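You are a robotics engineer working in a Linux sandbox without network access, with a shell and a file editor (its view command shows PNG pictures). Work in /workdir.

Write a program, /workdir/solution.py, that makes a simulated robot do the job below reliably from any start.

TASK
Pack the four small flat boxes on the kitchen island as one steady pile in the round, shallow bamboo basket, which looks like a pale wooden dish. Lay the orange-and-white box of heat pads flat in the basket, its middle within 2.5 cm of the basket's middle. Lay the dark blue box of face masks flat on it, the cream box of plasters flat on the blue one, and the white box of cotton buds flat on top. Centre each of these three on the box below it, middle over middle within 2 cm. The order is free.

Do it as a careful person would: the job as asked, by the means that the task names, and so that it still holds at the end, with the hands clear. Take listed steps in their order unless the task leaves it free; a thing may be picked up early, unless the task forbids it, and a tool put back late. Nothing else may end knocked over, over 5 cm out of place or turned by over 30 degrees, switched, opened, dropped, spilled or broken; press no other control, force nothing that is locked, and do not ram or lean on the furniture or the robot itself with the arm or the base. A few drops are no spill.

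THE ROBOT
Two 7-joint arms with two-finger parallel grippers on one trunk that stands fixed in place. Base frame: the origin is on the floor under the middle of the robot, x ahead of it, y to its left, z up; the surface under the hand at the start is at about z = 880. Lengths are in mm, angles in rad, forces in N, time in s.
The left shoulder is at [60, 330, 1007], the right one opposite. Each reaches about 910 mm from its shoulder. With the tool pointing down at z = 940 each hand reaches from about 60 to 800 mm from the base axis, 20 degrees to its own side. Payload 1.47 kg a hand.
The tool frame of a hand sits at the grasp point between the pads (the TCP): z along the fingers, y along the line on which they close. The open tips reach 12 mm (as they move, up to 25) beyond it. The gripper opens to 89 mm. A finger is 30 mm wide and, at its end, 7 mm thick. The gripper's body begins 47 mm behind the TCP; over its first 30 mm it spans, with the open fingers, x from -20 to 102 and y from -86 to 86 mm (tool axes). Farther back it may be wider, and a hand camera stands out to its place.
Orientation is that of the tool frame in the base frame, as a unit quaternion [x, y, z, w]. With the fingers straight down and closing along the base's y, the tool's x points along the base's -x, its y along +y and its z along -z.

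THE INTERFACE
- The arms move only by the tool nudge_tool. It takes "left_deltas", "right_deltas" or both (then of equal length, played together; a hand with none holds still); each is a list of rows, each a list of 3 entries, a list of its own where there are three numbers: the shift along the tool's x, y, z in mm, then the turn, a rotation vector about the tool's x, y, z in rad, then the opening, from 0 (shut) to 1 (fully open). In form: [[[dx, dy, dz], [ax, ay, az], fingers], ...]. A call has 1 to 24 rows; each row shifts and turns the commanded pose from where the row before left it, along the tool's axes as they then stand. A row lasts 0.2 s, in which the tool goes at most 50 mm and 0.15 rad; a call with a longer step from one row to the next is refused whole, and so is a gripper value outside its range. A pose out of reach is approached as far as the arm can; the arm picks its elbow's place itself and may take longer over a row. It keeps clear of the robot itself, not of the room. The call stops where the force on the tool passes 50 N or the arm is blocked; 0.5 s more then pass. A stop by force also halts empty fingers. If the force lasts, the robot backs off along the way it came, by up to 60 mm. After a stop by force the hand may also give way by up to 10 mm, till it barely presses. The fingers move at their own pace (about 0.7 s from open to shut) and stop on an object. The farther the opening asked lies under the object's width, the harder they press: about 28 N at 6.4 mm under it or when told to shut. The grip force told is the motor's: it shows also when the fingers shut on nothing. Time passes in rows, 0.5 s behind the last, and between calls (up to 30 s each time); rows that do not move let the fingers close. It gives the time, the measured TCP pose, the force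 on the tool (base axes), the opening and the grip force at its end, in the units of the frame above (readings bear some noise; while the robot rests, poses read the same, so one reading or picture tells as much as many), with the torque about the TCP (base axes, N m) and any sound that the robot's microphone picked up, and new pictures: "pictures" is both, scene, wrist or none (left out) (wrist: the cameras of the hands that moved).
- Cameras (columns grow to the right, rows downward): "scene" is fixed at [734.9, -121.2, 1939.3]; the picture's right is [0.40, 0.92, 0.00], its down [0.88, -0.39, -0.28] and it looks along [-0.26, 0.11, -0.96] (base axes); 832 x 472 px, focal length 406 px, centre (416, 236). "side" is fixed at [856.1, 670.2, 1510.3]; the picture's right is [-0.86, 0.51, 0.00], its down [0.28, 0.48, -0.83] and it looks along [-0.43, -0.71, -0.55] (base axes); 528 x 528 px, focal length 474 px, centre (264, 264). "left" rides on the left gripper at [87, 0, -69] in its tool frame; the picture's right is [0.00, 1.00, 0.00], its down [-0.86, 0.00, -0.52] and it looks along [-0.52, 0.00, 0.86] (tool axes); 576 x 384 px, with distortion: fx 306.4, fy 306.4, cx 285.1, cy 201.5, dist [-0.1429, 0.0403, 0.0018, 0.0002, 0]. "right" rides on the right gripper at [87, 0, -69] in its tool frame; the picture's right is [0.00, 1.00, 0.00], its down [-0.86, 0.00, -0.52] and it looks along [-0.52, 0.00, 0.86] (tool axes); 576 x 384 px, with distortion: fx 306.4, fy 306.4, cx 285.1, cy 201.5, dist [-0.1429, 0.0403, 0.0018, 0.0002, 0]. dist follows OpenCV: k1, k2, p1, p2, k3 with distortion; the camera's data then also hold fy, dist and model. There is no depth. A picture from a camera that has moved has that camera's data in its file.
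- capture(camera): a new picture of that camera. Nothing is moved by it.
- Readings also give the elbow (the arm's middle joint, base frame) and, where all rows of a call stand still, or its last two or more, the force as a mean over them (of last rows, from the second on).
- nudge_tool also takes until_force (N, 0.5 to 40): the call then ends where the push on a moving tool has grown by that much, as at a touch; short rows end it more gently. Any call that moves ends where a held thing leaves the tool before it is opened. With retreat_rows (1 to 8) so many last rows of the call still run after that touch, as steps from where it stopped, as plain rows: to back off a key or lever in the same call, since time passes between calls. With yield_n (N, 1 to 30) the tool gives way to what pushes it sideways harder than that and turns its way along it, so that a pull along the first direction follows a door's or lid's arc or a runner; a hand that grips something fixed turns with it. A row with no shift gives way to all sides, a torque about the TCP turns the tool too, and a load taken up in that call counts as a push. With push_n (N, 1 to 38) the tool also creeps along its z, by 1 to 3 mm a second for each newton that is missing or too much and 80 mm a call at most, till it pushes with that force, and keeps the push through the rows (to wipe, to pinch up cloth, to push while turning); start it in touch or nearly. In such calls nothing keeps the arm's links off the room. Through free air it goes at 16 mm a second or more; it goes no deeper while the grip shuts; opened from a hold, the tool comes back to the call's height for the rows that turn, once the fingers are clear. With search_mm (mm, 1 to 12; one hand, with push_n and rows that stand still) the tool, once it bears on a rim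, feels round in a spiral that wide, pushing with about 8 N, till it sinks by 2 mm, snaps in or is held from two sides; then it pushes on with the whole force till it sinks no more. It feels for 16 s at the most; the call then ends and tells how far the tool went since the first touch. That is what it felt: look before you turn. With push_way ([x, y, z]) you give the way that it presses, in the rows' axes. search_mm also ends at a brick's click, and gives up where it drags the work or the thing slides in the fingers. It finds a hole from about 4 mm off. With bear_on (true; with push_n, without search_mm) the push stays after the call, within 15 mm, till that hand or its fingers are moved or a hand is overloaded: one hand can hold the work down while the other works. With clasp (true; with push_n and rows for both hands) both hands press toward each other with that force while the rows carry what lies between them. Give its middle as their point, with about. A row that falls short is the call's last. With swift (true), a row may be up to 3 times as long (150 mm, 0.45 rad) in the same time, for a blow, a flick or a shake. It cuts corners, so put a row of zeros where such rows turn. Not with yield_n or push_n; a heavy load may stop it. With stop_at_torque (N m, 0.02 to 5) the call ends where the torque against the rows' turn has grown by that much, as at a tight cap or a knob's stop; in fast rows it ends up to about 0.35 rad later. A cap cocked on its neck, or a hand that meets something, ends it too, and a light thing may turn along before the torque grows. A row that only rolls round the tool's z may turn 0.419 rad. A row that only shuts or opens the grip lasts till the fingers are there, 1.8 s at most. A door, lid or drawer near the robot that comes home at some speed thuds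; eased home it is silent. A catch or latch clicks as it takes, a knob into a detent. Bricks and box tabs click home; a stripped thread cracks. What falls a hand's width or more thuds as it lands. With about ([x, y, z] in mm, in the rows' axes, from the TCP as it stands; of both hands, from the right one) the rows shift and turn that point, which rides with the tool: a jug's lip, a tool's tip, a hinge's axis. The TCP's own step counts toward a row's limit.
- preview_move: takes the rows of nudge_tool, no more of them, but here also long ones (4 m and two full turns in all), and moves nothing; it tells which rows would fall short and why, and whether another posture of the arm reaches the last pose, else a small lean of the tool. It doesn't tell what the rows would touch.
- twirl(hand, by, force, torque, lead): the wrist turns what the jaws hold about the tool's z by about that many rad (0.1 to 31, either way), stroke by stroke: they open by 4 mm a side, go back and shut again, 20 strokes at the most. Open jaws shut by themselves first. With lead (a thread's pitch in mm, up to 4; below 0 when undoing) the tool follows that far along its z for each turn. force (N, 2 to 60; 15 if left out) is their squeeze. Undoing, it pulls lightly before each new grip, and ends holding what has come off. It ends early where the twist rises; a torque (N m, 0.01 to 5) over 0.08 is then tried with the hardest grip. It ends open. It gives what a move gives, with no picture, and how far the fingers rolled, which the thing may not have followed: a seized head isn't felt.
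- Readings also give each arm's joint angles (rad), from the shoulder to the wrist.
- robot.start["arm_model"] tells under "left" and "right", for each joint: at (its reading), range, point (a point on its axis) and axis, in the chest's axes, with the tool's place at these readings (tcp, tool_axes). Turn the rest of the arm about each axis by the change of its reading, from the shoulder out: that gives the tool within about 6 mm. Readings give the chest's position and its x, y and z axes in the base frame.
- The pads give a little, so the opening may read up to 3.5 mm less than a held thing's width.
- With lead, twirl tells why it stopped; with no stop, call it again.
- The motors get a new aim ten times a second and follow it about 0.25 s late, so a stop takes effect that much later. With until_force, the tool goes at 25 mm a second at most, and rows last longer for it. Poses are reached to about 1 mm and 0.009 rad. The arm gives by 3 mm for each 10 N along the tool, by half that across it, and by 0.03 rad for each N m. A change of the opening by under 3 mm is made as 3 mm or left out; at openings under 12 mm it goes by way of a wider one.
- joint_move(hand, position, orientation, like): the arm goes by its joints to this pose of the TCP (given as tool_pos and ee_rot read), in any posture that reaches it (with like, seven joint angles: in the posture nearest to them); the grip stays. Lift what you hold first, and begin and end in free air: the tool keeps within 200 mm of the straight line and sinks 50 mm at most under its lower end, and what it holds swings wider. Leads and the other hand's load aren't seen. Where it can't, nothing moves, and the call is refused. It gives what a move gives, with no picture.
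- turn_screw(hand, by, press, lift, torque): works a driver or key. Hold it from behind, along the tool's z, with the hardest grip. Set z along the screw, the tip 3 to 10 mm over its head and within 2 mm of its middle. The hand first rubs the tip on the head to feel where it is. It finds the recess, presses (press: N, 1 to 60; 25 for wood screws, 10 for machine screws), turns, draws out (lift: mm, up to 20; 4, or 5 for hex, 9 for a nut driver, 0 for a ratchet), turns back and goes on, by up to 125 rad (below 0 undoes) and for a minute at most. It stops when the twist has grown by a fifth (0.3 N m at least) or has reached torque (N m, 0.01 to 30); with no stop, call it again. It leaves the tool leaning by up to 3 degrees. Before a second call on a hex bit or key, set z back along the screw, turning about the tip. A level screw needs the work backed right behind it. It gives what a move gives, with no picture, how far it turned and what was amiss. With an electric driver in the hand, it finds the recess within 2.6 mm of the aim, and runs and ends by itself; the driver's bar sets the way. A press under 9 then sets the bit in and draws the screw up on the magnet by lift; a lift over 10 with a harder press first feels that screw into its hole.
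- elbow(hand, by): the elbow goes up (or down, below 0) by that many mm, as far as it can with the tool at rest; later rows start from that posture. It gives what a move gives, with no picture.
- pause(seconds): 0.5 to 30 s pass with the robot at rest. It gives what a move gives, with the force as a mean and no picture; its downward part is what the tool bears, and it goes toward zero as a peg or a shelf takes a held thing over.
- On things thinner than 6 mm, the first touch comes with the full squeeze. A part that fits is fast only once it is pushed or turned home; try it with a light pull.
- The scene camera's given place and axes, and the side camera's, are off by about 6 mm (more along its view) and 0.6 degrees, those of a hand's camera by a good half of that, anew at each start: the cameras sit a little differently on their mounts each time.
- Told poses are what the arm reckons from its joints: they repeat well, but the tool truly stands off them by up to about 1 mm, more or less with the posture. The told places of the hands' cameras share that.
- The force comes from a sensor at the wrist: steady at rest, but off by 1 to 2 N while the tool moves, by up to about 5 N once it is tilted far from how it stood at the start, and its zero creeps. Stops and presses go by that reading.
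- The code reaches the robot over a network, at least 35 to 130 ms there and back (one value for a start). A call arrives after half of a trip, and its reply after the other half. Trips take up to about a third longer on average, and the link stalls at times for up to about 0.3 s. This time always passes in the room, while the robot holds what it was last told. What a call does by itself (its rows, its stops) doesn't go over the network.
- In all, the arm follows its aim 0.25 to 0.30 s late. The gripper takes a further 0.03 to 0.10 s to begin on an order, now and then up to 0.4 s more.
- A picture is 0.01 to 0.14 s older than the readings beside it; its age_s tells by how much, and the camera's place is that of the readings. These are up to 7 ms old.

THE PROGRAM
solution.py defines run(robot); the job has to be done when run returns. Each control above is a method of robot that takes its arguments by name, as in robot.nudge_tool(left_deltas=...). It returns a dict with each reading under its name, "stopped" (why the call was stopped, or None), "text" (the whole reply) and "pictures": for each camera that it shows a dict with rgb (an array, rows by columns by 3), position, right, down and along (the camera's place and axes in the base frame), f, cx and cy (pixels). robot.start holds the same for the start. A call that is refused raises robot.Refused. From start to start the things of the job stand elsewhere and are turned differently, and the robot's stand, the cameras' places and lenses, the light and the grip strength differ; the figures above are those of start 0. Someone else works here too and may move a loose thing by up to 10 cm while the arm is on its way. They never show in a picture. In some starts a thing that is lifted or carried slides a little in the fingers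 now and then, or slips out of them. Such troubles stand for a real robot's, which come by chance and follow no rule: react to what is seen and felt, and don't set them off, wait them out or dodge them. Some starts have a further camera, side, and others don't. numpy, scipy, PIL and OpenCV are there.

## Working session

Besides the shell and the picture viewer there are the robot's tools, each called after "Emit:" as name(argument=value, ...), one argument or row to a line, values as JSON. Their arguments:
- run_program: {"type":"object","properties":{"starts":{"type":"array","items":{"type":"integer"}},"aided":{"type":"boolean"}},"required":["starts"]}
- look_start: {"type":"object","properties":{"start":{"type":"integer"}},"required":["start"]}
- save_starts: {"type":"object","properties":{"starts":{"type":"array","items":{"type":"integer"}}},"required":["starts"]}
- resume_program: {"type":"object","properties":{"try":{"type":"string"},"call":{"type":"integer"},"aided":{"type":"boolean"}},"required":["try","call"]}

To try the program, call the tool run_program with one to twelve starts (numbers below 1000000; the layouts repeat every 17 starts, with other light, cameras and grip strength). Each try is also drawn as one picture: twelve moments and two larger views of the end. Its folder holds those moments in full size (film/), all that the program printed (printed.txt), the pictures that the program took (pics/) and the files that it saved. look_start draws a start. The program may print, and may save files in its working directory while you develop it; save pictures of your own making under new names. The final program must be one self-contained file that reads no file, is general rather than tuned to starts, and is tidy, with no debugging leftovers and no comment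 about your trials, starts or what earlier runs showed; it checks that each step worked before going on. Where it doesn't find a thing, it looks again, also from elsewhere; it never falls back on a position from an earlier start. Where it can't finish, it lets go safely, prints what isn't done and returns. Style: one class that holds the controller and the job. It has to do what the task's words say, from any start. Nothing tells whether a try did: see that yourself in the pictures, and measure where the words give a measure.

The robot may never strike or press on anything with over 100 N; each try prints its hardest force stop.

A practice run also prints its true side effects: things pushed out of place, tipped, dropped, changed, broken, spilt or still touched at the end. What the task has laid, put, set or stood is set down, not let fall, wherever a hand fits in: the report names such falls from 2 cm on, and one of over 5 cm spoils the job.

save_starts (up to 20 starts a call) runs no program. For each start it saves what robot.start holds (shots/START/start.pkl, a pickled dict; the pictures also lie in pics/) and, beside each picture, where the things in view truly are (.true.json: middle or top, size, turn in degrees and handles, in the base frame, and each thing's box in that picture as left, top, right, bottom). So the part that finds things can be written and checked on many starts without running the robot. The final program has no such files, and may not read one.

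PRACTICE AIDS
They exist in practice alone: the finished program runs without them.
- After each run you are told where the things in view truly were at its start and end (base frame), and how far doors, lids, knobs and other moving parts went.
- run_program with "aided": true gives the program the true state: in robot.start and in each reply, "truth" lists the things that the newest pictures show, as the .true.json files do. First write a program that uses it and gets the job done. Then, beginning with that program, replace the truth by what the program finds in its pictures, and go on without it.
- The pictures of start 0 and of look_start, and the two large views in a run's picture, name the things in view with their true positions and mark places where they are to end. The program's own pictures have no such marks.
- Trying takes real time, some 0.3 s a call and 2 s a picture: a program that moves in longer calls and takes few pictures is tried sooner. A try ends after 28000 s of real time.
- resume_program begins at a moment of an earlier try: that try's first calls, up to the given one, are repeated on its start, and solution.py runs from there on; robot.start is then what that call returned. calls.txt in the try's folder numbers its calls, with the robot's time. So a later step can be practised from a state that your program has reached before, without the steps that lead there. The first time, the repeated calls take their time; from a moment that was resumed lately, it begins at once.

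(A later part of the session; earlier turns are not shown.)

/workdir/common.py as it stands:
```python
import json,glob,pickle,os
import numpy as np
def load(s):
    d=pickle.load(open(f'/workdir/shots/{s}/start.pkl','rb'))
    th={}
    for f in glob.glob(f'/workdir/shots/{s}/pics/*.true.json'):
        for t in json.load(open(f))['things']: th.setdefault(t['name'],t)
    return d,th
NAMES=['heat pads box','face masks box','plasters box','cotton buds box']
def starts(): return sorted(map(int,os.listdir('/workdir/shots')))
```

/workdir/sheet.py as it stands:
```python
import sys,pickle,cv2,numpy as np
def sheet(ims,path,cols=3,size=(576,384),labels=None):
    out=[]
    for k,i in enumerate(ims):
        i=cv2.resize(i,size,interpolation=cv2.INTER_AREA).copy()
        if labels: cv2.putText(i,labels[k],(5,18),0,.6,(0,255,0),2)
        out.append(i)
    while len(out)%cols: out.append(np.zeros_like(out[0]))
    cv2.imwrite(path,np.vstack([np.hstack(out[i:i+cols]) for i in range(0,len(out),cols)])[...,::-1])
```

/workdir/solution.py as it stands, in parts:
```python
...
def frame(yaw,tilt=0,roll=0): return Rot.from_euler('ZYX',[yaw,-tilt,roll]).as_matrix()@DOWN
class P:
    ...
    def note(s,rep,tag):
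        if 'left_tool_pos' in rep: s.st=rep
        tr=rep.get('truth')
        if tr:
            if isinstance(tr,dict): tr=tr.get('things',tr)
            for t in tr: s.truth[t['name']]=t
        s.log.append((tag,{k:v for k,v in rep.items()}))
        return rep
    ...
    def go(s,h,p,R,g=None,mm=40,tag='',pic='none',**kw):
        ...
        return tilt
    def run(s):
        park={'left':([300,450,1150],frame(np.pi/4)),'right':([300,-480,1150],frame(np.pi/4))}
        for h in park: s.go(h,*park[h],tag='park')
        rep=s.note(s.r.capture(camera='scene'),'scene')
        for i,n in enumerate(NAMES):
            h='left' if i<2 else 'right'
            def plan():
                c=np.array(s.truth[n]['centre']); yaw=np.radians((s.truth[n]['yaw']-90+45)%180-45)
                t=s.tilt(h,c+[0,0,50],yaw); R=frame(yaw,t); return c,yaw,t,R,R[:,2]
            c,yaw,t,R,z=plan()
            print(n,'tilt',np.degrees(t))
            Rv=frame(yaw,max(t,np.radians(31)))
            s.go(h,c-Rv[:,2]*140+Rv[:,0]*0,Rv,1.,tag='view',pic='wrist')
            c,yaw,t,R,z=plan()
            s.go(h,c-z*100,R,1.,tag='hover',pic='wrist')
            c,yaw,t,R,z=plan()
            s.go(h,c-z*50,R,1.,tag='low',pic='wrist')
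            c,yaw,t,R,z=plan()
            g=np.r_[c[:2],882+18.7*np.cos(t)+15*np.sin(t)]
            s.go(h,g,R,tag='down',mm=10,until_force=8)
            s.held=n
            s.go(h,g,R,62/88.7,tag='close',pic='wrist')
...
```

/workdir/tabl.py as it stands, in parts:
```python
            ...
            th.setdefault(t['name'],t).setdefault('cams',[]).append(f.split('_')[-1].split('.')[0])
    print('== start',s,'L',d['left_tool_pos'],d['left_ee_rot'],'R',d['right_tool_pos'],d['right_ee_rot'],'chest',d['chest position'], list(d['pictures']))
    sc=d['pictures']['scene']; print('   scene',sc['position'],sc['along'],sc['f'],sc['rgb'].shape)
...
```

Emit:
run_program(
  starts=[15,10,11,5,0,7],
  aided=true,
)

```text
start 15: the program ran to its end; ended at 124 s after 60 calls; force stops 0; side effects: none; picture: runs/004_start15/film.png
truly, at the start (base frame, mm): heat pads box middle [370.0, 175.0, 894.0], turned 135.0 degrees; fruit basket top [587.0, 64.0, 885.0], turned 135.0 degrees; face masks box middle [464.0, 348.0, 894.0], turned 135.0 degrees; plasters box middle [861.0, -153.0, 894.0], turned 135.0 degrees; cotton buds box middle [748.0, -225.0, 894.0], turned 135.0 degrees; bamboo basket middle [587.0, 64.0, 904.0], turned 135.0 degrees; mandarin peel middle [565.0, 325.0, 884.0], turned 135.0 degrees; carrot top middle [619.0, 272.0, 894.0], turned 175.0 degrees; cabbage core middle [671.0, 220.0, 896.0], turned -145.0 degrees; utensil top drawer middle [481.0, 71.0, 748.0], slid to 0.0 (shut 0.0, open 276.0)
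truly, at the end (base frame, mm): heat pads box middle [290.0, 157.0, 894.0], turned 136.0 degrees; fruit basket top [587.0, 63.0, 885.0], turned 135.0 degrees; face masks box middle [289.0, 157.0, 922.0], turned 135.0 degrees; plasters box middle [287.0, 156.0, 950.0], turned 135.0 degrees; cotton buds box middle [285.0, 156.0, 978.0], turned 135.0 degrees; mandarin peel middle [565.0, 325.0, 884.0], turned 135.0 degrees; carrot top middle [619.0, 272.0, 894.0], turned 175.0 degrees
truly, parts that move: utensil top drawer slides from 0 (shut) to 276 (open) mm: 0 at the start, 0 to 0 on the way, 0 at the end; utensil second drawer slides from 0 (shut) to 276 (open) mm: 0 at the start, 0 to 0 on the way, 0 at the end; vacuum keeper lid turns from 0 (shut) to 100 (open) degrees: -0 at the start, -0 to -0 on the way, -0 at the end; release valve button slides from 0 (shut) to 3 (open) mm: -0 at the start, -0 to -0 on the way, -0 at the end; vacuum pump slides from 0 (shut) to 34 (open) mm: -0 at the start, -0 to -0 on the way, -0 at the end
ld close 22.9 [-35.  -8.  11.] 136.0 0 w 65.3 6.0 z 894.0
lift left t 23.8 stop stopped in row 1 (left hand): the held thing left the tool; the commanded pose is now the measured one err [-2.9  1.  -4.6] w 60.8 gf 0.0 F [-0.2, -0.2, 0.2]
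     held lift 23.8 [-34.  -8.  42.] 136.0 0 w 60.8 0.0 z 894.0
     held up 25.3 [-21.   3.  81.] 136.0 0 w 63.2 0.0 z 894.0
     held peek 28.2 [ -47. -276.   90.] 136.0 0 w 63.2 0.0 z 894.0
     held over 29.4 [-145. -276.   82.] 136.0 0 w 63.2 0.1 z 894.0
  MOVED pickling cucumber over 29.4 [935.  14. 903.] [903.  46. 903.] 127.0 70
     held set 35.8 [-147. -276.   11.] 136.0 0 w 62.4 0.1 z 894.0
     held open 36.8 [-147. -276.   11.] 136.0 0 w 88.8 0.1 z 894.0
  MOVED pickling cucumber back 40.0 [903.  46. 903.] [935.  14. 903.] 135.0 18
face masks box tilt 0.0
close left t 49.8 stop None err [0.3 0.  0.4] w 68.5 gf 26.5 F [-0.9, 0.4, 0.3]
     held close 49.8 [-0. -0.  7.] 135.0 0 w 68.5 26.5 z 894.0
     held lift 50.8 [-1.  0.  8.] 135.0 1 w 68.5 26.5 z 933.0
     held up 51.5 [ 0. -0.  7.] 135.0 0 w 68.5 26.6 z 966.0
     held peek 54.7 [-0. -0.  8.] 135.0 0 w 68.5 26.4 z 979.0
     held over 56.6 [ 0. -0.  8.] 135.0 0 w 68.5 26.2 z 968.0
     held set 60.6 [ 0. -1.  7.] 135.0 0 w 68.5 26.3 z 922.0
     held open 61.9 [ 0. -1.  7.] 135.0 0 w 88.3 0.0 z 922.0
plasters box tilt 42.0
  MOVED pickling cucumber view 71.8 [935.  14. 903.] [903.  46. 903.] 127.0 70
close right t 78.1 stop None err [0.2 0.1 1.7] w 68.5 gf 26.1 F [-1.2, 0.7, 2.0]
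     held close 78.1 [-9. -0. 10.] 135.0 0 w 68.5 26.1 z 894.0
     held lift 79.7 [-9. -0. 10.] 135.0 1 w 68.5 26.7 z 931.0
     held up 81.6 [-9.  0. 10.] 135.0 1 w 68.5 26.5 z 984.0
     held peek 85.6 [-9. -1.  9.] 135.0 0 w 68.5 26.6 z 991.0
     held over 87.5 [-9. -1.  9.] 135.0 0 w 68.5 26.4 z 984.0
     held set 91.0 [-9. -1.  8.] 135.0 0 w 68.5 26.8 z 950.0
     held open 91.8 [-9. -1.  8.] 135.0 0 w 88.3 0.0 z 950.0
cotton buds box tilt 6.000000000000001
close right t 103.6 stop None err [0.1 0.1 1.1] w 68.5 gf 26.1 F [0.4, -0.6, 2.1]
     held close 103.6 [-1. -0.  9.] 135.0 0 w 68.5 26.1 z 894.0
     held lift 105.1 [-1.  0.  9.] 135.0 0 w 68.5 25.9 z 931.0
     held up 107.6 [-2.  0.  9.] 135.0 0 w 68.5 26.0 z 1013.0
     held peek 111.1 [-2. -0. 10.] 135.0 1 w 68.5 25.9 z 1023.0
     held over 113.1 [-1. -0. 11.] 135.0 1 w 68.5 26.4 z 1011.0
     held set 116.4 [-2. -1. 11.] 135.0 0 w 68.5 26.2 z 978.0
     held open 118.4 [-3. -2. 10.] 135.0 0 w 88.3 0.1 z 978.0

start 10: the program ran to its end; ended at 120 s after 60 calls; force stops 0; side effects: none; picture: runs/004_start10/film.png
truly, at the start (base frame, mm): heat pads box middle [426.0, 206.0, 894.0], turned 135.0 degrees; fruit basket top [587.0, 6.0, 885.0], turned -141.0 degrees; face masks box middle [463.0, 342.0, 894.0], turned 135.0 degrees; plasters box middle [717.0, -242.0, 894.0], turned 135.0 degrees; cotton buds box middle [700.0, -141.0, 894.0], turned 135.0 degrees; bamboo basket middle [587.0, 6.0, 904.0], turned -141.0 degrees; mandarin peel middle [565.0, 325.0, 884.0], turned 135.0 degrees; carrot top middle [619.0, 272.0, 894.0], turned 175.0 degrees; utensil top drawer middle [481.0, 71.0, 748.0], slid to 0.0 (shut 0.0, open 276.0); cabbage core middle [671.0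, 220.0, 896.0], turned -145.0 degrees
truly, at the end (base frame, mm): heat pads box middle [589.0, 7.0, 899.0], turned 135.0 degrees; fruit basket top [587.0, 6.0, 885.0], turned -141.0 degrees; face masks box middle [587.0, 8.0, 927.0], turned 135.0 degrees; plasters box middle [706.0, -237.0, 894.0], turned 133.0 degrees; cotton buds box middle [698.0, -144.0, 894.0], turned 133.0 degrees; mandarin peel middle [565.0, 325.0, 884.0], turned 135.0 degrees; carrot top middle [619.0, 272.0, 894.0], turned 175.0 degrees
truly, parts that move: utensil top drawer slides from 0 (shut) to 276 (open) mm: 0 at the start, 0 to 0 on the way, 0 at the end; utensil second drawer slides from 0 (shut) to 276 (open) mm: 0 at the start, 0 to 0 on the way, 0 at the end; seasoning top drawer slides from 0 (shut) to 276 (open) mm: 0 at the start, 0 to 0 on the way, 0 at the end
ged by as much as was asked; the commanded pose now lies on the row's line, as far along as the tool got err [ 0.4 -0.4 19. ] w 89.2 gf 0.0 F [0.1, -0.1, 0.3]
close right t 78.5 stop None err [ 3.1 -1.5 25. ] w 66.8 gf 20.7 F [1.3, -3.0, 29.7]
     held close 78.5 [-0. -0. 31.] 135.0 3 w 66.8 20.7 z 895.0
  MOVED cotton buds box close 78.5 [ 701. -142.  894.] [ 704. -146.  894.] 135.0 0
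lift right t 80.0 stop None err [ -0.3   0.3 -13. ] w 65.6 gf 13.7 F [4.0, -1.3, 13.5]
     held lift 80.0 [ 1. -1. 32.] 135.0 4 w 65.6 13.7 z 896.0
up right t 81.2 stop stopped in row 2 (right hand): the held thing left the tool; the commanded pose is now the measured one err [ -1.7   2.6 -13.8] w 60.8 gf 0.1 F [-0.1, 0.0, -0.1]
     held up 81.2 [11.  6. 84.] 133.0 0 w 60.8 0.1 z 894.0
  MOVED cotton buds box up 81.2 [ 704. -146.  894.] [ 703. -144.  894.] 134.0 0
     held peek 84.1 [  8. 257. 107.] 133.0 0 w 60.8 0.0 z 894.0
  MOVED pickling cucumber peek 84.1 [903.  46. 903.] [935.  14. 903.] 135.0 18
     held over 86.1 [-87. 258.  97.] 133.0 0 w 60.8 0.0 z 894.0
     held set 89.1 [-89. 257.  69.] 133.0 0 w 60.8 0.4 z 894.0
     held open 90.0 [-87. 258.  67.] 133.0 0 w 88.8 0.0 z 894.0
cotton buds box tilt 0.0
down right t 101.7 stop stopped in row 5 (right hand): the force on the tool changed by as much as was asked; the commanded pose now lies on the row's line, as far along as the tool got err [ 1.4  0.6 18.6] w 89.2 gf 0.2 F [0.0, 1.2, 1.4]
close right t 102.5 stop None err [ 2.5  0.1 25.8] w 66.8 gf 12.4 F [-1.1, -0.4, 31.2]
     held close 102.5 [-2.  0. 32.] 133.0 0 w 66.8 12.4 z 894.0
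lift right t 104.0 stop None err [ -0.5   0.2 -14.4] w 64.4 gf 4.7 F [2.1, 1.6, 14.8]
  MOVED plasters box lift 104.0 [ 708. -238.  894.] [ 706. -237.  894.] 133.0 0
     held lift 104.0 [ 0. -1. 32.] 133.0 0 w 64.4 4.7 z 894.0
up right t 105.2 stop stopped in row 3 (right hand): the held thing left the tool; the commanded pose is now the measured one err [  1.6  -0.4 -27.5] w 61.6 gf 0.1 F [0.1, 0.3, -0.6]
     held up 105.2 [12. 10. 98.] 133.0 0 w 61.6 0.1 z 894.0
     held peek 107.0 [158. -74. 135.] 133.0 0 w 61.6 0.0 z 894.0
     held over 109.1 [ 60. -73. 127.] 133.0 0 w 61.6 0.1 z 894.0
  MOVED pickling cucumber over 109.1 [935.  14. 903.] [903.  46. 903.] 127.0 70
     held set 112.3 [ 58. -72.  89.] 133.0 0 w 61.6 0.1 z 894.0
     held open 114.6 [ 58. -72.  89.] 133.0 0 w 88.4 0.0 z 894.0
  MOVED pickling cucumber back 117.2 [903.  46. 903.] [935.  14. 903.] 135.0 18

start 11: the program ran to its end; ended at 108 s after 59 calls; force stops 0; side effects: none; picture: runs/004_start11/film.png
truly, at the start (base frame, mm): heat pads box middle [265.0, 151.0, 894.0], turned 135.0 degrees; fruit basket top [569.0, 40.0, 885.0], turned -44.0 degrees; face masks box middle [412.0, 155.0, 894.0], turned 135.0 degrees; plasters box middle [694.0, -67.0, 894.0], turned 135.0 degrees; cotton buds box middle [815.0, -249.0, 894.0], turned 135.0 degrees; bamboo basket middle [569.0, 40.0, 904.0], turned -44.0 degrees; mandarin peel middle [565.0, 325.0, 884.0], turned 135.0 degrees; carrot top middle [619.0, 272.0, 894.0], turned 175.0 degrees; cabbage core middle [671.0, 220.0, 896.0], turned -145.0 degrees; utensil top drawer middle [481.0, 71.0, 748.0], slid to 0.0 (shut 0.0, open 276.0)
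truly, at the end (base frame, mm): heat pads box middle [584.0, 43.0, 899.0], turned 120.0 degrees; fruit basket top [579.0, 44.0, 885.0], turned -52.0 degrees; face masks box middle [591.0, 34.0, 927.0], turned 123.0 degrees; plasters box middle [688.0, -59.0, 894.0], turned 135.0 degrees; cotton buds box middle [689.0, -57.0, 922.0], turned 135.0 degrees; mandarin peel middle [565.0, 325.0, 884.0], turned 135.0 degrees; carrot top middle [619.0, 272.0, 894.0], turned 175.0 degrees
truly, parts that move: utensil top drawer slides from 0 (shut) to 276 (open) mm: 0 at the start, 0 to 0 on the way, 0 at the end; utensil second drawer slides from 0 (shut) to 276 (open) mm: 0 at the start, 0 to 0 on the way, 0 at the end; seasoning top drawer slides from 0 (shut) to 276 (open) mm: 0 at the start, 0 to 0 on the way, 0 at the end; tableware top drawer slides from 0 (shut) to 276 (open) mm: 0 at the start, 0 to 0 on the way, 0 at the end
935.  14. 903.] 135.0 18
     held set 52.1 [ 1.  0. 13.] 135.0 0 w 68.7 17.0 z 927.0
     held open 53.4 [ 1.  0. 13.] 135.0 0 w 88.7 0.0 z 927.0
plasters box tilt 2.0
down right t 67.6 stop stopped in row 5 (right hand): the force on the tool changed by as much as was asked; the commanded pose now lies on the row's line, as far along as the tool got err [ 0.8 -1.8 14.3] w 88.7 gf 0.1 F [1.0, -1.1, 2.4]
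  MOVED heat pads box down 67.6 [569.  40. 899.] [576.  38. 919.] 133.0 18
  MOVED face masks box down 67.6 [570.  41. 927.] [585.  33. 946.] 133.0 18
  MOVED bamboo basket down 67.6 [569.  40. 904.] [577.  37. 924.] -46.0 18
close right t 69.0 stop None err [0.9 0.7 5.6] w 66.1 gf 5.8 F [1.1, -1.0, 7.3]
  MOVED heat pads box close 69.0 [576.  38. 919.] [587.  41. 899.] 121.0 0
  MOVED face masks box close 69.0 [585.  33. 946.] [594.  32. 927.] 124.0 0
     held close 69.0 [ 2. -7. 13.] 135.0 0 w 66.1 5.8 z 894.0
  MOVED bamboo basket close 69.0 [577.  37. 924.] [581.  42. 904.] -50.0 0
lift right t 70.0 stop stopped in row 1 (right hand): the held thing left the tool; the commanded pose is now the measured one err [-1.6  0.5 -5.7] w 62.9 gf 0.3 F [0.1, 0.4, -0.1]
     held lift 70.0 [ 1. -8. 42.] 135.0 0 w 62.9 0.3 z 894.0
  MOVED heat pads box up 71.2 [587.  41. 899.] [584.  43. 899.] 120.0 0
  MOVED face masks box up 71.2 [594.  32. 927.] [591.  33. 927.] 123.0 0
     held up 71.2 [ 12.   4. 100.] 135.0 0 w 62.3 0.1 z 894.0
  MOVED bamboo basket up 71.2 [581.  42. 904.] [579.  44. 904.] -52.0 0
     held peek 72.8 [ 98. 131. 111.] 135.0 0 w 62.3 0.1 z 894.0
     held over 74.1 [  0. 134.  97.] 135.0 0 w 62.3 0.1 z 894.0
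     held set 77.3 [  1. 134.  68.] 135.0 0 w 62.3 0.5 z 894.0
     held open 78.6 [  1. 133.  69.] 135.0 0 w 88.4 0.0 z 894.0
cotton buds box tilt 24.000000000000004
  MOVED pickling cucumber view 83.9 [935.  14. 903.] [903.  46. 903.] 127.0 70
close right t 89.7 stop None err [-0.2 -0.5  0.1] w 68.7 gf 16.1 F [-0.2, -0.3, -0.4]
     held close 89.7 [-5. -1. 10.] 135.0 0 w 68.7 16.1 z 894.0
     held lift 90.5 [-5. -0. 11.] 135.0 0 w 68.7 16.7 z 931.0
     held up 91.9 [-5. -1. 10.] 135.0 0 w 68.7 16.6 z 1017.0
     held peek 93.8 [-5. -0. 10.] 135.0 0 w 68.7 16.7 z 1022.0
  MOVED pickling cucumber peek 93.8 [903.  46. 903.] [935.  14. 903.] 135.0 18
     held over 95.8 [-6. -1. 12.] 135.0 2 w 68.7 16.3 z 1012.0
     held set 99.0 [-6. -1. 12.] 135.0 2 w 68.7 16.6 z 975.0
     held open 100.6 [-26.  -1.  60.] 135.0 0 w 88.7 0.0 z 922.0

start 5: the program ran to its end; ended at 112 s after 59 calls; force stops 0; side effects: none; picture: runs/004_start5/film.png
truly, at the start (base frame, mm): heat pads box middle [275.0, 138.0, 894.0], turned 135.0 degrees; fruit basket top [546.0, 41.0, 885.0], turned 40.0 degrees; face masks box middle [349.0, 81.0, 894.0], turned 135.0 degrees; plasters box middle [770.0, -90.0, 894.0], turned 135.0 degrees; cotton buds box middle [693.0, -185.0, 894.0], turned 135.0 degrees; bamboo basket middle [546.0, 41.0, 904.0], turned 40.0 degrees; mandarin peel middle [565.0, 325.0, 884.0], turned 135.0 degrees; carrot top middle [619.0, 272.0, 894.0], turned 175.0 degrees; cabbage core middle [671.0, 220.0, 896.0], turned -145.0 degrees; utensil top drawer middle [481.0, 71.0, 748.0], slid to 0.0 (shut 0.0, open 276.0)
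truly, at the end (base frame, mm): heat pads box middle [545.0, 40.0, 899.0], turned 135.0 degrees; fruit basket top [546.0, 41.0, 885.0], turned 40.0 degrees; face masks box middle [544.0, 40.0, 927.0], turned 135.0 degrees; plasters box middle [544.0, 40.0, 955.0], turned 136.0 degrees; cotton buds box middle [543.0, 40.0, 983.0], turned 135.0 degrees; mandarin peel middle [565.0, 325.0, 884.0], turned 135.0 degrees; carrot top middle [619.0, 272.0, 894.0], turned 175.0 degrees
truly, parts that move: utensil top drawer slides from 0 (shut) to 276 (open) mm: 0 at the start, 0 to 0 on the way, 0 at the end; utensil second drawer slides from 0 (shut) to 276 (open) mm: 0 at the start, 0 to 0 on the way, 0 at the end; seasoning top drawer slides from 0 (shut) to 276 (open) mm: 0 at the start, 0 to 0 on the way, 0 at the end
2.] 135.0 5 w 68.8 20.7 z 902.0
  MOVED face masks box lift 24.2 [346.  84. 902.] [347.  83. 894.] 135.0 0
     held up 25.4 [-0. -1. 22.] 135.0 2 w 68.8 20.4 z 954.0
     held peek 27.6 [-0.  0. 22.] 135.0 2 w 68.8 21.0 z 963.0
     held over 28.8 [-1. -0. 22.] 135.0 2 w 68.8 20.8 z 952.0
     held set 33.4 [ 0. -0. 22.] 135.0 2 w 68.8 20.7 z 900.0
     held open 34.8 [-1. -0. 23.] 135.0 0 w 88.7 0.1 z 899.0
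  MOVED pickling cucumber back 38.1 [903.  46. 903.] [935.  14. 903.] 135.0 18
face masks box tilt 0.0
close left t 46.6 stop None err [0.6 0.2 0.5] w 68.4 gf 21.0 F [0.6, 0.5, 1.3]
     held close 46.6 [-1. -0.  7.] 135.0 0 w 68.4 21.0 z 894.0
     held lift 47.6 [-0. -0.  7.] 135.0 1 w 68.4 21.0 z 933.0
     held up 48.8 [ 0. -0.  7.] 135.0 0 w 68.4 21.0 z 968.0
     held peek 50.5 [-1. -0.  7.] 135.0 1 w 68.4 21.6 z 978.0
  MOVED pickling cucumber peek 50.5 [935.  14. 903.] [903.  46. 903.] 127.0 70
     held over 51.8 [-0. -0.  7.] 135.0 0 w 68.4 20.6 z 968.0
     held set 55.6 [-0. -0.  7.] 135.0 0 w 68.4 21.4 z 927.0
     held open 56.4 [-0. -0.  7.] 135.0 0 w 88.4 0.0 z 927.0
plasters box tilt 18.0
  MOVED pickling cucumber view 66.7 [903.  46. 903.] [935.  14. 903.] 135.0 18
close right t 72.5 stop None err [ 0.4 -0.2  0.4] w 68.4 gf 21.6 F [-0.2, 0.0, 0.1]
     held close 72.5 [-3. -0. 10.] 135.0 0 w 68.4 21.6 z 894.0
     held lift 73.5 [-4. -1. 10.] 135.0 0 w 68.4 21.0 z 935.0
     held up 74.7 [-4. -1. 10.] 135.0 0 w 68.4 21.5 z 983.0
     held peek 77.1 [-4. -0. 10.] 135.0 0 w 68.4 20.7 z 995.0
  MOVED pickling cucumber peek 77.1 [935.  14. 903.] [903.  46. 903.] 127.0 70
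     held over 78.5 [-4. -1. 10.] 135.0 0 w 68.4 21.9 z 984.0
     held set 81.7 [-5. -1. 10.] 135.0 1 w 68.4 21.5 z 955.0
     held open 82.5 [-3. -1. 10.] 136.0 0 w 88.4 0.0 z 955.0
cotton buds box tilt 0.0
close right t 94.9 stop None err [0.6 0.2 1.1] w 68.4 gf 21.2 F [0.2, 0.4, 0.8]
     held close 94.9 [-1. -0.  8.] 135.0 0 w 68.4 21.2 z 894.0
     held lift 95.9 [-1. -0.  7.] 135.0 0 w 68.4 20.9 z 933.0
     held up 97.3 [-1. -0.  7.] 135.0 0 w 68.4 21.0 z 1012.0
  MOVED pickling cucumber up 97.3 [903.  46. 903.] [935.  14. 903.] 135.0 18
     held peek 99.4 [-2. -0.  7.] 135.0 0 w 68.4 21.3 z 1022.0
     held over 100.8 [-1. -0.  8.] 135.0 0 w 68.4 21.0 z 1011.0
  MOVED pickling cucumber over 100.8 [935.  14. 903.] [903.  46. 903.] 127.0 70
     held set 103.8 [-1. -1.  7.] 135.0 0 w 68.4 20.3 z 983.0
     held open 105.2 [-1. -1.  7.] 135.0 0 w 88.4 0.0 z 983.0

start 0: the program ran to its end; ended at 122 s after 59 calls; force stops 0; side effects: none; picture: runs/004_start0/film.png
truly, at the start (base frame, mm): heat pads box middle [426.0, 231.0, 894.0], turned 135.0 degrees; fruit basket top [587.0, -7.0, 885.0], turned 135.0 degrees; face masks box middle [315.0, 124.0, 894.0], turned 135.0 degrees; plasters box middle [745.0, -121.0, 894.0], turned 135.0 degrees; cotton buds box middle [754.0, -346.0, 894.0], turned 135.0 degrees; mandarin peel middle [565.0, 255.0, 884.0], turned 135.0 degrees; carrot top middle [619.0, 202.0, 894.0], turned 175.0 degrees; bamboo basket middle [587.0, -7.0, 904.0], turned 135.0 degrees; cabbage core middle [671.0, 149.0, 896.0], turned -145.0 degrees; utensil top drawer middle [481.0, 0.0, 748.0], slid to 0.0 (shut 0.0, open 276.0)
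truly, at the end (base frame, mm): heat pads box middle [588.0, -8.0, 899.0], turned 135.0 degrees; fruit basket top [587.0, -7.0, 885.0], turned 135.0 degrees; face masks box middle [588.0, -9.0, 927.0], turned 135.0 degrees; plasters box middle [588.0, -9.0, 955.0], turned 135.0 degrees; cotton buds box middle [588.0, -10.0, 983.0], turned 135.0 degrees; mandarin peel middle [565.0, 255.0, 884.0], turned 135.0 degrees
truly, parts that move: utensil top drawer slides from 0 (shut) to 276 (open) mm: 0 at the start, 0 to 0 on the way, 0 at the end; utensil second drawer slides from 0 (shut) to 276 (open) mm: 0 at the start, 0 to 0 on the way, 0 at the end
[903. -25. 903.] 127.0 70
     held set 33.8 [-1. -0.  7.] 135.0 0 w 68.4 23.7 z 899.0
     held open 35.2 [-0.  1.  7.] 135.0 0 w 88.7 0.0 z 899.0
  MOVED pickling cucumber back 38.5 [903. -25. 903.] [935. -57. 903.] 135.0 18
face masks box tilt 0.0
close left t 47.9 stop None err [0.1 0.2 1.2] w 68.4 gf 23.1 F [-1.0, 0.3, 4.7]
     held close 47.9 [-1.  1.  8.] 135.0 0 w 68.4 23.1 z 894.0
     held lift 48.8 [-1.  1.  8.] 135.0 0 w 68.4 23.7 z 931.0
     held up 49.8 [-1. -0.  8.] 135.0 0 w 68.4 23.3 z 968.0
     held peek 52.9 [-1.  0.  7.] 135.0 0 w 68.4 23.8 z 977.0
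     held over 54.9 [-1.  1.  7.] 135.0 0 w 68.4 23.7 z 967.0
  MOVED pickling cucumber over 54.9 [935. -57. 903.] [903. -25. 903.] 127.0 70
     held set 58.7 [-1.  0.  7.] 135.0 0 w 68.4 23.3 z 927.0
     held open 60.1 [-1.  0.  8.] 135.0 0 w 88.7 0.1 z 927.0
  MOVED pickling cucumber back 63.5 [903. -25. 903.] [935. -57. 903.] 135.0 18
plasters box tilt 10.0
close right t 77.7 stop None err [ 0.1 -0.3  0.6] w 68.4 gf 23.9 F [0.2, 0.1, 2.0]
     held close 77.7 [-2.  0.  9.] 135.0 0 w 68.4 23.9 z 894.0
     held lift 79.3 [-2.  0.  9.] 135.0 1 w 68.4 23.4 z 931.0
     held up 81.2 [-2.  1.  9.] 135.0 1 w 68.4 23.5 z 986.0
     held peek 83.0 [-2.  1. 10.] 135.0 0 w 68.4 23.8 z 994.0
     held over 84.2 [-2.  1. 10.] 135.0 0 w 68.4 23.8 z 984.0
  MOVED pickling cucumber over 84.2 [935. -57. 903.] [903. -25. 903.] 127.0 70
     held set 87.5 [-2.  0. 10.] 135.0 0 w 68.4 23.3 z 955.0
     held open 88.9 [-2.  1. 10.] 135.0 0 w 88.7 0.0 z 955.0
  MOVED pickling cucumber back 92.7 [903. -25. 903.] [935. -57. 903.] 135.0 18
cotton buds box tilt 6.000000000000001
  MOVED pickling cucumber view 95.5 [935. -57. 903.] [903. -25. 903.] 127.0 70
close right t 102.3 stop None err [-0.6 -0.2  0.5] w 68.4 gf 23.5 F [-1.5, -0.4, 2.4]
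     held close 102.3 [-0.  0.  9.] 135.0 0 w 68.4 23.5 z 894.0
     held lift 103.9 [-1.  0.  8.] 136.0 0 w 68.4 23.5 z 931.0
     held up 105.3 [-1.  0.  8.] 135.0 0 w 68.4 23.6 z 1014.0
     held peek 108.6 [-0.  0.  8.] 135.0 0 w 68.4 23.2 z 1023.0
  MOVED pickling cucumber peek 108.6 [903. -25. 903.] [935. -57. 903.] 135.0 18
     held over 110.6 [-0.  0.  8.] 135.0 0 w 68.4 23.7 z 1013.0
  MOVED pickling cucumber over 110.6 [935. -57. 903.] [903. -25. 903.] 127.0 70
     held set 113.8 [-1.  0.  8.] 135.0 0 w 68.4 24.1 z 983.0
     held open 115.0 [-1.  0.  8.] 135.0 0 w 88.7 0.0 z 983.0
  MOVED pickling cucumber back 118.3 [903. -25. 903.] [935. -57. 903.] 135.0 18

start 7: the program ran to its end; ended at 117 s after 59 calls; force stops 0; side effects: none; picture: runs/004_start7/film.png
truly, at the start (base frame, mm): heat pads box middle [334.0, 71.0, 894.0], turned 135.0 degrees; fruit basket top [534.0, -74.0, 885.0], turned 140.0 degrees; face masks box middle [400.0, 165.0, 894.0], turned 135.0 degrees; plasters box middle [637.0, -233.0, 894.0], turned 135.0 degrees; cotton buds box middle [723.0, -281.0, 894.0], turned 135.0 degrees; bamboo basket middle [534.0, -74.0, 904.0], turned 140.0 degrees; mandarin peel middle [565.0, 255.0, 884.0], turned 135.0 degrees; carrot top middle [619.0, 202.0, 894.0], turned 175.0 degrees; cabbage core middle [671.0, 149.0, 896.0], turned -145.0 degrees; utensil top drawer middle [481.0, 0.0, 748.0], slid to 0.0 (shut 0.0, open 276.0); wooden pestle middle [742.0, 148.0, 891.0], turned 143.0 degrees
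truly, at the end (base frame, mm): heat pads box middle [339.0, -1.0, 894.0], turned 133.0 degrees; fruit basket top [534.0, -74.0, 885.0], turned 140.0 degrees; face masks box middle [339.0, -1.0, 922.0], turned 135.0 degrees; plasters box middle [339.0, -1.0, 950.0], turned 135.0 degrees; cotton buds box middle [340.0, -1.0, 978.0], turned 135.0 degrees; mandarin peel middle [565.0, 255.0, 884.0], turned 135.0 degrees
truly, parts that move: utensil top drawer slides from 0 (shut) to 276 (open) mm: 0 at the start, 0 to 0 on the way, 0 at the end; utensil second drawer slides from 0 (shut) to 276 (open) mm: 0 at the start, 0 to 0 on the way, 0 at the end; seasoning top drawer slides from 0 (shut) to 276 (open) mm: 0 at the start, 0 to 0 on the way, 0 at the end; seasoning middle drawer slides from 0 (shut) to 276 (open) mm: 0 at the start, 0 to 0 on the way, 0 at the end
tool; the commanded pose is now the measured one err [-2.   0.6 -5.9] w 62.5 gf 0.3 F [0.0, 0.1, -0.1]
     held lift 23.5 [-14.  10.  41.] 133.0 0 w 62.5 0.3 z 894.0
     held up 24.6 [-1. 22. 82.] 133.0 0 w 61.4 0.2 z 894.0
     held peek 26.4 [   6. -191.   91.] 133.0 0 w 61.4 0.0 z 894.0
     held over 27.9 [ -93. -186.   80.] 133.0 0 w 61.4 0.1 z 894.0
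     held set 33.5 [ -93. -186.   12.] 133.0 0 w 61.4 0.1 z 894.0
  MOVED pickling cucumber set 33.5 [935. -57. 903.] [903. -25. 903.] 127.0 70
     held open 34.9 [ -93. -185.   12.] 133.0 0 w 88.4 0.0 z 894.0
  MOVED pickling cucumber rise 35.7 [903. -25. 903.] [935. -57. 903.] 135.0 18
  MOVED pickling cucumber back 37.5 [935. -57. 903.] [903. -25. 903.] 127.0 70
face masks box tilt 0.0
close left t 46.4 stop None err [ 0.2 -1.2  1.1] w 68.8 gf 16.4 F [-0.1, 0.1, 1.3]
     held close 46.4 [-0. -0.  8.] 135.0 1 w 68.8 16.4 z 894.0
     held lift 47.4 [-0. -0.  7.] 135.0 0 w 68.5 16.1 z 933.0
     held up 48.2 [-0.  1.  7.] 135.0 0 w 68.5 16.4 z 968.0
     held peek 50.3 [-1. -1.  7.] 135.0 0 w 68.5 16.3 z 977.0
     held over 51.6 [-0.  0.  8.] 135.0 0 w 68.5 16.9 z 967.0
     held set 55.4 [-0. -0.  7.] 135.0 0 w 68.8 16.7 z 922.0
     held open 56.9 [-0. -0.  6.] 135.0 0 w 88.8 0.1 z 922.0
plasters box tilt 0.0
  MOVED pickling cucumber view 66.3 [903. -25. 903.] [935. -57. 903.] 135.0 18
close right t 73.0 stop None err [-0.1 -0.6  0.7] w 68.8 gf 16.4 F [-0.3, 0.5, 2.1]
     held close 73.0 [-0.  0.  7.] 135.0 0 w 68.8 16.4 z 894.0
     held lift 74.1 [ 0. -0.  7.] 135.0 1 w 68.8 16.8 z 933.0
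     held up 75.1 [-0. -0.  8.] 135.0 0 w 68.8 16.5 z 983.0
     held peek 78.0 [ 0. -0.  7.] 135.0 0 w 68.8 16.5 z 995.0
     held over 79.4 [-0. -0.  7.] 135.0 0 w 68.8 16.5 z 984.0
     held set 82.7 [-0.  0.  7.] 135.0 0 w 68.8 16.4 z 950.0
     held open 83.5 [-0.  0.  7.] 135.0 0 w 88.8 0.1 z 950.0
cotton buds box tilt 0.0
  MOVED pickling cucumber view 89.9 [935. -57. 903.] [903. -25. 903.] 127.0 70
close right t 97.7 stop None err [0.2 0.  1. ] w 68.5 gf 16.5 F [0.8, 0.1, 2.0]
     held close 97.7 [ 1. -0.  8.] 135.0 0 w 68.5 16.5 z 894.0
     held lift 98.7 [ 0. -0.  8.] 135.0 0 w 68.5 16.7 z 933.0
     held up 100.0 [ 1. -0.  7.] 135.0 1 w 68.5 16.4 z 1012.0
     held peek 103.4 [1. 0. 7.] 135.0 0 w 68.5 16.5 z 1021.0
     held over 105.5 [ 1. -0.  7.] 135.0 0 w 68.5 16.6 z 1012.0
     held set 109.1 [ 1. -0.  7.] 135.0 0 w 68.5 17.0 z 978.0
     held open 110.5 [1. 0. 7.] 135.0 0 w 88.8 0.1 z 978.0
```

```bash
cd /workdir; for s in 15 7 5; do echo == $s; grep -v cucumber runs/004_start$s/printed.txt | head -6 | sed 's/the force on the tool changed.*got//' | cut -c1-200; done; for s in 10 11; do echo == $s; grep -v cucumber runs/004_start$s/printed.txt | grep -v "held" | head -8| sed 's/the force on the tool changed.*got//' | cut -c1-200; done; grep held runs/004_start11/printed.txt | head -14 | cut -c1-70
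cp solution.py aided1.py
python3 - <<'E'
s=open('/workdir/aided1.py').read()
a=s.index("    def run(s)")
s=s[:a]+"""    def run(s):
        # the right camera photographs the left gripper
        s.go('left',[400,120,1130],frame(np.radians(90)),tag='pose')
        Rv=frame(np.radians(90),np.radians(80))
        s.go('right',[400,-260,1130],frame(np.radians(90),0),tag='pose')
        s.go('right',[400,-110,1075],Rv,tag='pose',pic='wrist')
        for w in (88.7,80,76,70):
            s.go('left',[400,120,1130],frame(np.radians(90)),w/88.7,tag='close')
            s.note(s.r.capture(camera='right'),'w%d'%w); s.log[-1][1].update({k:v for k,v in s.st.items() if k.startswith('left')})
        s.go('left',[400,120,1130],frame(np.radians(0)),1.,tag='close')
        s.note(s.r.capture(camera='right'),'side'); s.log[-1][1].update({k:v for k,v in s.st.items() if k.startswith('left')})
        pickle.dump(s.log,open('log.pkl','wb'))
def run(robot): P(robot).run()
"""
open('/workdir/solution.py','w').write(s)
E
```

```text
== 15
heat pads box tilt 0.0
  MOVED heat pads box low 18.9 [370. 175. 894.] [322. 173. 894.] 135.0 0
down left t 21.7 stop stopped in row 6 (left hand):  err [17.1  0.  17.3] w 89.6 gf 0.7 F [-0.7, -0.6, 2.5]
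  MOVED heat pads box down 21.7 [322. 173. 894.] [295. 167. 894.] 135.0 0
close left t 22.9 stop None err [ 3.1 -0.4  3.9] w 65.3 gf 6.0 F [1.6, -1.6, 8.3]
     held close 22.9 [-35.  -8.  11.] 136.0 0 w 65.3 6.0 z 894.0
== 7
heat pads box tilt 0.0
  MOVED heat pads box low 18.6 [334.  71. 894.] [345.  15. 894.] 133.0 0
down left t 21.8 stop stopped in row 8 (left hand):  err [ 0.5 11.9 15.8] w 89.5 gf 0.2 F [-0.9, 0.5, 1.8]
  MOVED heat pads box down 21.8 [345.  15. 894.] [344.   3. 894.] 134.0 0
close left t 22.6 stop None err [ 1.7 -0.8  5.4] w 67.7 gf 8.6 F [-1.7, 1.9, 12.3]
     held close 22.6 [-16.   6.  12.] 133.0 0 w 67.7 8.6 z 894.0
== 5
heat pads box tilt 0.0
down left t 21.9 stop stopped in row 5 (left hand):  err [ 1.2 -1.5 11.5] w 89.3 gf 0.3 F [-0.7, 1.2, 2.6]
close left t 23.3 stop None err [ 2.6 -2.8 15.5] w 68.8 gf 21.7 F [-3.0, 2.4, 31.2]
     held close 23.3 [ 0. -0. 22.] 135.0 0 w 68.8 21.7 z 894.0
  MOVED face masks box close 23.3 [349.  81. 894.] [346.  84. 902.] 135.0 15
lift left t 24.2 stop None err [ -2.4   3.6 -16.8] w 68.8 gf 20.7 F [0.5, 0.4, -0.5]
== 10
heat pads box tilt 0.0
close left t 24.1 stop None err [ 0.4 -0.5  0.5] w 68.4 gf 21.1 F [0.3, 0.4, 0.2]
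face masks box tilt 0.0
close left t 50.3 stop None err [ 0.4 -0.2  0.9] w 68.4 gf 23.9 F [-0.3, 0.9, 2.6]
plasters box tilt 0.0
down right t 77.1 stop stopped in row 5 (right hand):  err [ 0.4 -0.4 19. ] w 89.2 gf 0.0 F [0.1, -0.1, 0.3]
close right t 78.5 stop None err [ 3.1 -1.5 25. ] w 66.8 gf 20.7 F [1.3, -3.0, 29.7]
  MOVED cotton buds box close 78.5 [ 701. -142.  894.] [ 704. -146.  894.] 135.0 0
== 11
heat pads box tilt 0.0
close left t 21.5 stop None err [ 0.6 -0.4  0.5] w 68.7 gf 16.9 F [-0.8, 0.3, 3.5]
face masks box tilt 0.0
close left t 43.9 stop None err [0.8 0.1 0.5] w 68.7 gf 17.1 F [-0.2, 0.5, 3.5]
plasters box tilt 2.0
down right t 67.6 stop stopped in row 5 (right hand):  err [ 0.8 -1.8 14.3] w 88.7 gf 0.1 F [1.0, -1.1, 2.4]
  MOVED heat pads box down 67.6 [569.  40. 899.] [576.  38. 919.] 133.0 18
  MOVED face masks box down 67.6 [570.  41. 927.] [585.  33. 946.] 133.0 18
     held close 21.5 [-1.  0.  7.] 135.0 0 w 68.7 16.9 z 894.0
     held lift 22.3 [ 0. -0.  7.] 135.0 1 w 68.7 16.4 z 933.0
     held up 23.1 [-0.  0.  7.] 135.0 0 w 68.7 17.0 z 968.0
     held peek 25.5 [-0. -1. 10.] 135.0 0 w 68.7 16.7 z 975.0
     held over 26.7 [-0.  0. 10.] 135.0 0 w 68.7 16.3 z 964.0
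     held set 32.0 [-0. -0. 10.] 135.0 0 w 68.7 16.4 z 899.0
     held open 33.3 [-0. -0. 10.] 135.0 0 w 88.7 0.0 z 899.0
     held close 43.9 [0. 0. 7.] 135.0 0 w 68.7 17.1 z 894.0
     held lift 44.7 [1. 0. 7.] 135.0 0 w 68.7 16.6 z 933.0
     held up 45.5 [0. 0. 7.] 135.0 0 w 68.7 16.3 z 968.0
     held peek 47.4 [0. 0. 7.] 135.0 0 w 68.7 16.2 z 978.0
     held over 48.7 [ 1.  0. 13.] 135.0 0 w 68.7 17.0 z 962.0
     held set 52.1 [ 1.  0. 13.] 135.0 0 w 68.7 17.0 z 927.0
     held open 53.4 [ 1.  0. 13.] 135.0 0 w 88.7 0.0 z 927.0
```

Emit:
run_program(
  starts=[15],
  aided=true,
)

```text
start 15: the program ran to its end; ended at 24 s after 14 calls; force stops 0; side effects: none; picture: runs/005_start15/film.png
truly, at the start (base frame, mm): heat pads box middle [370.0, 175.0, 894.0], turned 135.0 degrees; fruit basket top [587.0, 64.0, 885.0], turned 135.0 degrees; face masks box middle [464.0, 348.0, 894.0], turned 135.0 degrees; plasters box middle [861.0, -153.0, 894.0], turned 135.0 degrees; cotton buds box middle [748.0, -225.0, 894.0], turned 135.0 degrees; bamboo basket middle [587.0, 64.0, 904.0], turned 135.0 degrees; mandarin peel middle [565.0, 325.0, 884.0], turned 135.0 degrees; carrot top middle [619.0, 272.0, 894.0], turned 175.0 degrees; cabbage core middle [671.0, 220.0, 896.0], turned -145.0 degrees; utensil top drawer middle [481.0, 71.0, 748.0], slid to 0.0 (shut 0.0, open 276.0)
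truly, at the end (base frame, mm): heat pads box middle [370.0, 175.0, 894.0], turned 135.0 degrees; fruit basket top [587.0, 64.0, 885.0], turned 135.0 degrees; face masks box middle [464.0, 348.0, 894.0], turned 135.0 degrees; plasters box middle [861.0, -153.0, 894.0], turned 135.0 degrees; cotton buds box middle [748.0, -225.0, 894.0], turned 135.0 degrees; bamboo basket middle [587.0, 64.0, 904.0], turned 135.0 degrees; carrot top middle [619.0, 272.0, 894.0], turned 175.0 degrees; mandarin peel middle [565.0, 325.0, 884.0], turned 135.0 degrees; cabbage core middle [671.0, 220.0, 896.0], turned -145.0 degrees; utensil top drawer middle [481.0, 71.0, 748.0], slid to 0.0 (shut 0.0, open 276.0); wooden pestle middle [742.0, 219.0, 891.0], turned 143.0 degrees; radish grating dish middle [778.0, 92.0, 892.0], turned 135.0 degrees
truly, parts that move: utensil top drawer slides from 0 (shut) to 276 (open) mm: 0 at the start, 0 to 0 on the way, 0 at the end
close left t 16.4 stop None err [-0.1  0.1  0.3] w 88.8 gf 0.1 F [-0.5, 0.4, 0.0]
close left t 17.3 stop None err [ 0.2  0.4 -0.8] w 80.0 gf 0.1 F [-0.4, 0.1, -0.1]
close left t 18.6 stop None err [ 0.2 -0.1  0.3] w 76.0 gf 0.0 F [-0.2, 0.3, 0.0]
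close left t 20.0 stop None err [0.2 0.  0.3] w 70.1 gf 0.0 F [0.1, 0.2, 0.4]
close left t 23.5 stop None err [ 0.1 -0.1  0. ] w 88.8 gf 0.0 F [-0.3, 0.1, 0.4]
```

```bash
cd /workdir; cat >> common.py <<'E'
def project(pic,pts):
    d=np.asarray(pts,float)-pic['position']
    z=d@pic['along']; x=d@pic['right']/z; y=d@pic['down']/z
    if 'dist' in pic:
        k1,k2,p1,p2,k3=pic['dist']; r=x*x+y*y; k=1+r*(k1+r*(k2+r*k3))
        x,y=x*k+2*p1*x*y+p2*(r+2*x*x), y*k+p1*(r+2*y*y)+2*p2*x*y
    return np.stack([pic['cx']+pic['f']*x,pic['cy']+pic.get('fy',pic['f'])*y],-1)
E
python3 - <<'E'
from sheet import *; from common import *
from scipy.spatial.transform import Rotation as Rot
log=pickle.load(open('runs/005_start15/log.pkl','rb'))
ims=[]
for tag,r in log:
    if tag in('w88','w76','side'):
        p=r['pictures']['right']; P=np.array(r['left_tool_pos']); R=Rot.from_quat(r['left_ee_rot']).as_matrix()
        k=2.5
        u,v=np.meshgrid(np.arange(-110,110,1/k),np.arange(-150,35,1/k))
        if tag=='side': pts=P+u[...,None]*R[:,0]+v[...,None]*R[:,2]+40*R[:,1]
        else: pts=P+u[...,None]*R[:,1]+v[...,None]*R[:,2]-12*R[:,0]
        m=project(p,pts).astype(np.float32)
        im=cv2.remap(p['rgb'],m[...,0],m[...,1],cv2.INTER_CUBIC)
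        im=(255*(im/255.)**.6).astype(np.uint8)
        for g in range(-100,101,20): cv2.line(im,(int((g+110)*k),0),(int((g+110)*k),999),(0,255,0),1); cv2.putText(im,str(g),(int((g+110)*k),12),0,.4,(255,0,0))
        for g in range(-140,31,20): cv2.line(im,(0,int((g+150)*k)),(999,int((g+150)*k)),(0,255,0),1); cv2.putText(im,str(g),(0,int((g+150)*k)),0,.4,(255,0,0))
        ims.append(im)
cv2.imwrite('viz/a.png',np.hstack(ims)[...,::-1])
E
```

```text
(no output)
```

View /workdir/viz/a.png

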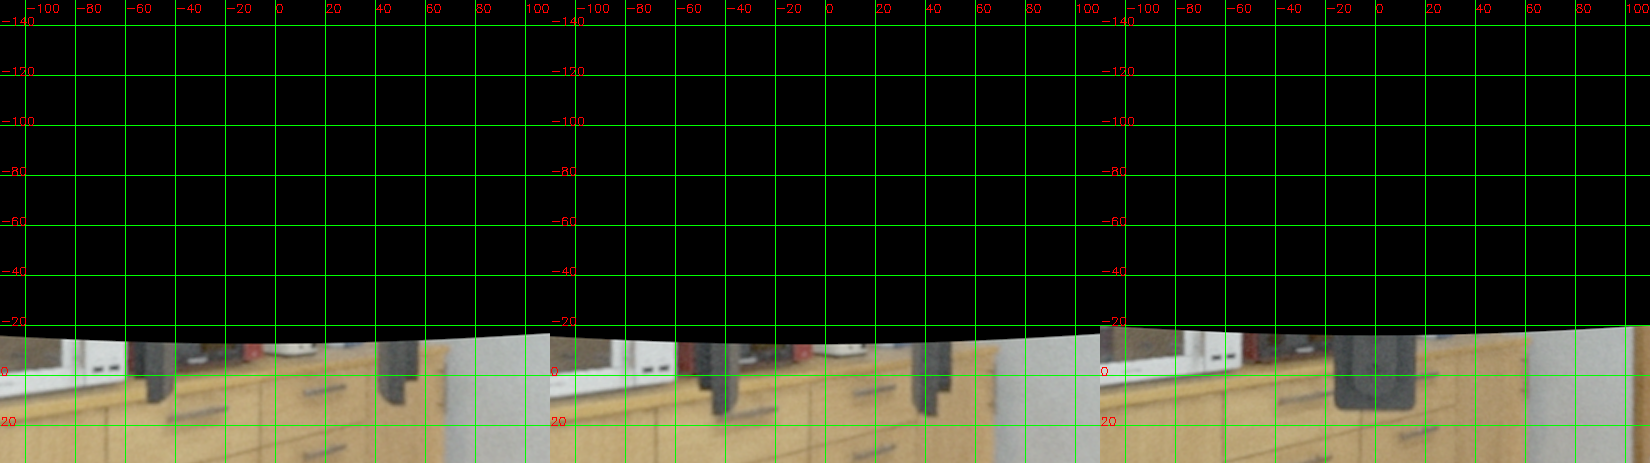

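```bash
cd /workdir; sed -i 's/\[400,120,1130\]/[400,100,1010]/g; s/np.radians(80))/np.radians(88))/; s/\[400,-110,1075\]/[400,-110,1050]/' solution.py
```

```text
(no output)
```

Emit:
run_program(
  starts=[15],
)

```text
start 15: the program ran to its end; ended at 24 s after 14 calls; force stops 0; side effects: none; picture: runs/006_start15/film.png
truly, at the start (base frame, mm): heat pads box middle [370.0, 175.0, 894.0], turned 135.0 degrees; fruit basket top [587.0, 64.0, 885.0], turned 135.0 degrees; face masks box middle [464.0, 348.0, 894.0], turned 135.0 degrees; plasters box middle [861.0, -153.0, 894.0], turned 135.0 degrees; cotton buds box middle [748.0, -225.0, 894.0], turned 135.0 degrees; bamboo basket middle [587.0, 64.0, 904.0], turned 135.0 degrees; mandarin peel middle [565.0, 325.0, 884.0], turned 135.0 degrees; carrot top middle [619.0, 272.0, 894.0], turned 175.0 degrees; cabbage core middle [671.0, 220.0, 896.0], turned -145.0 degrees; utensil top drawer middle [481.0, 71.0, 748.0], slid to 0.0 (shut 0.0, open 276.0)
truly, at the end (base frame, mm): heat pads box middle [370.0, 175.0, 894.0], turned 135.0 degrees; fruit basket top [587.0, 64.0, 885.0], turned 135.0 degrees; face masks box middle [464.0, 348.0, 894.0], turned 135.0 degrees; plasters box middle [861.0, -153.0, 894.0], turned 135.0 degrees; cotton buds box middle [748.0, -225.0, 894.0], turned 135.0 degrees; bamboo basket middle [587.0, 64.0, 904.0], turned 135.0 degrees; utensil top drawer middle [481.0, 71.0, 748.0], slid to 0.0 (shut 0.0, open 276.0); carrot top middle [619.0, 272.0, 894.0], turned 175.0 degrees; mandarin peel middle [565.0, 325.0, 884.0], turned 135.0 degrees; cabbage core middle [671.0, 220.0, 896.0], turned -145.0 degrees; wooden pestle middle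 [742.0, 219.0, 891.0], turned 143.0 degrees; radish grating dish middle [778.0, 92.0, 892.0], turned 135.0 degrees; utensil second drawer middle [481.0, 71.0, 593.0], slid to 0.0 (shut 0.0, open 276.0)
truly, parts that move: utensil top drawer slides from 0 (shut) to 276 (open) mm: 0 at the start, 0 to 0 on the way, 0 at the end; utensil second drawer slides from 0 (shut) to 276 (open) mm: 0 at the start, 0 to 0 on the way, 0 at the end
close left t 16.5 stop None err [0.  0.3 0.3] w 88.8 gf 0.1 F [-0.2, 0.1, 0.1]
close left t 17.9 stop None err [0.  0.3 0.3] w 80.0 gf 0.1 F [-0.5, 0.2, 0.1]
close left t 18.7 stop None err [ 0.5 -0.2 -1.2] w 76.0 gf 0.1 F [0.0, 0.2, 0.0]
close left t 20.1 stop None err [-0.1 -0.7  0.3] w 70.1 gf 0.1 F [0.0, 0.4, 0.0]
close left t 23.5 stop None err [ 0.1 -0.1  0.8] w 88.8 gf 0.0 F [0.1, 0.1, -0.1]
```

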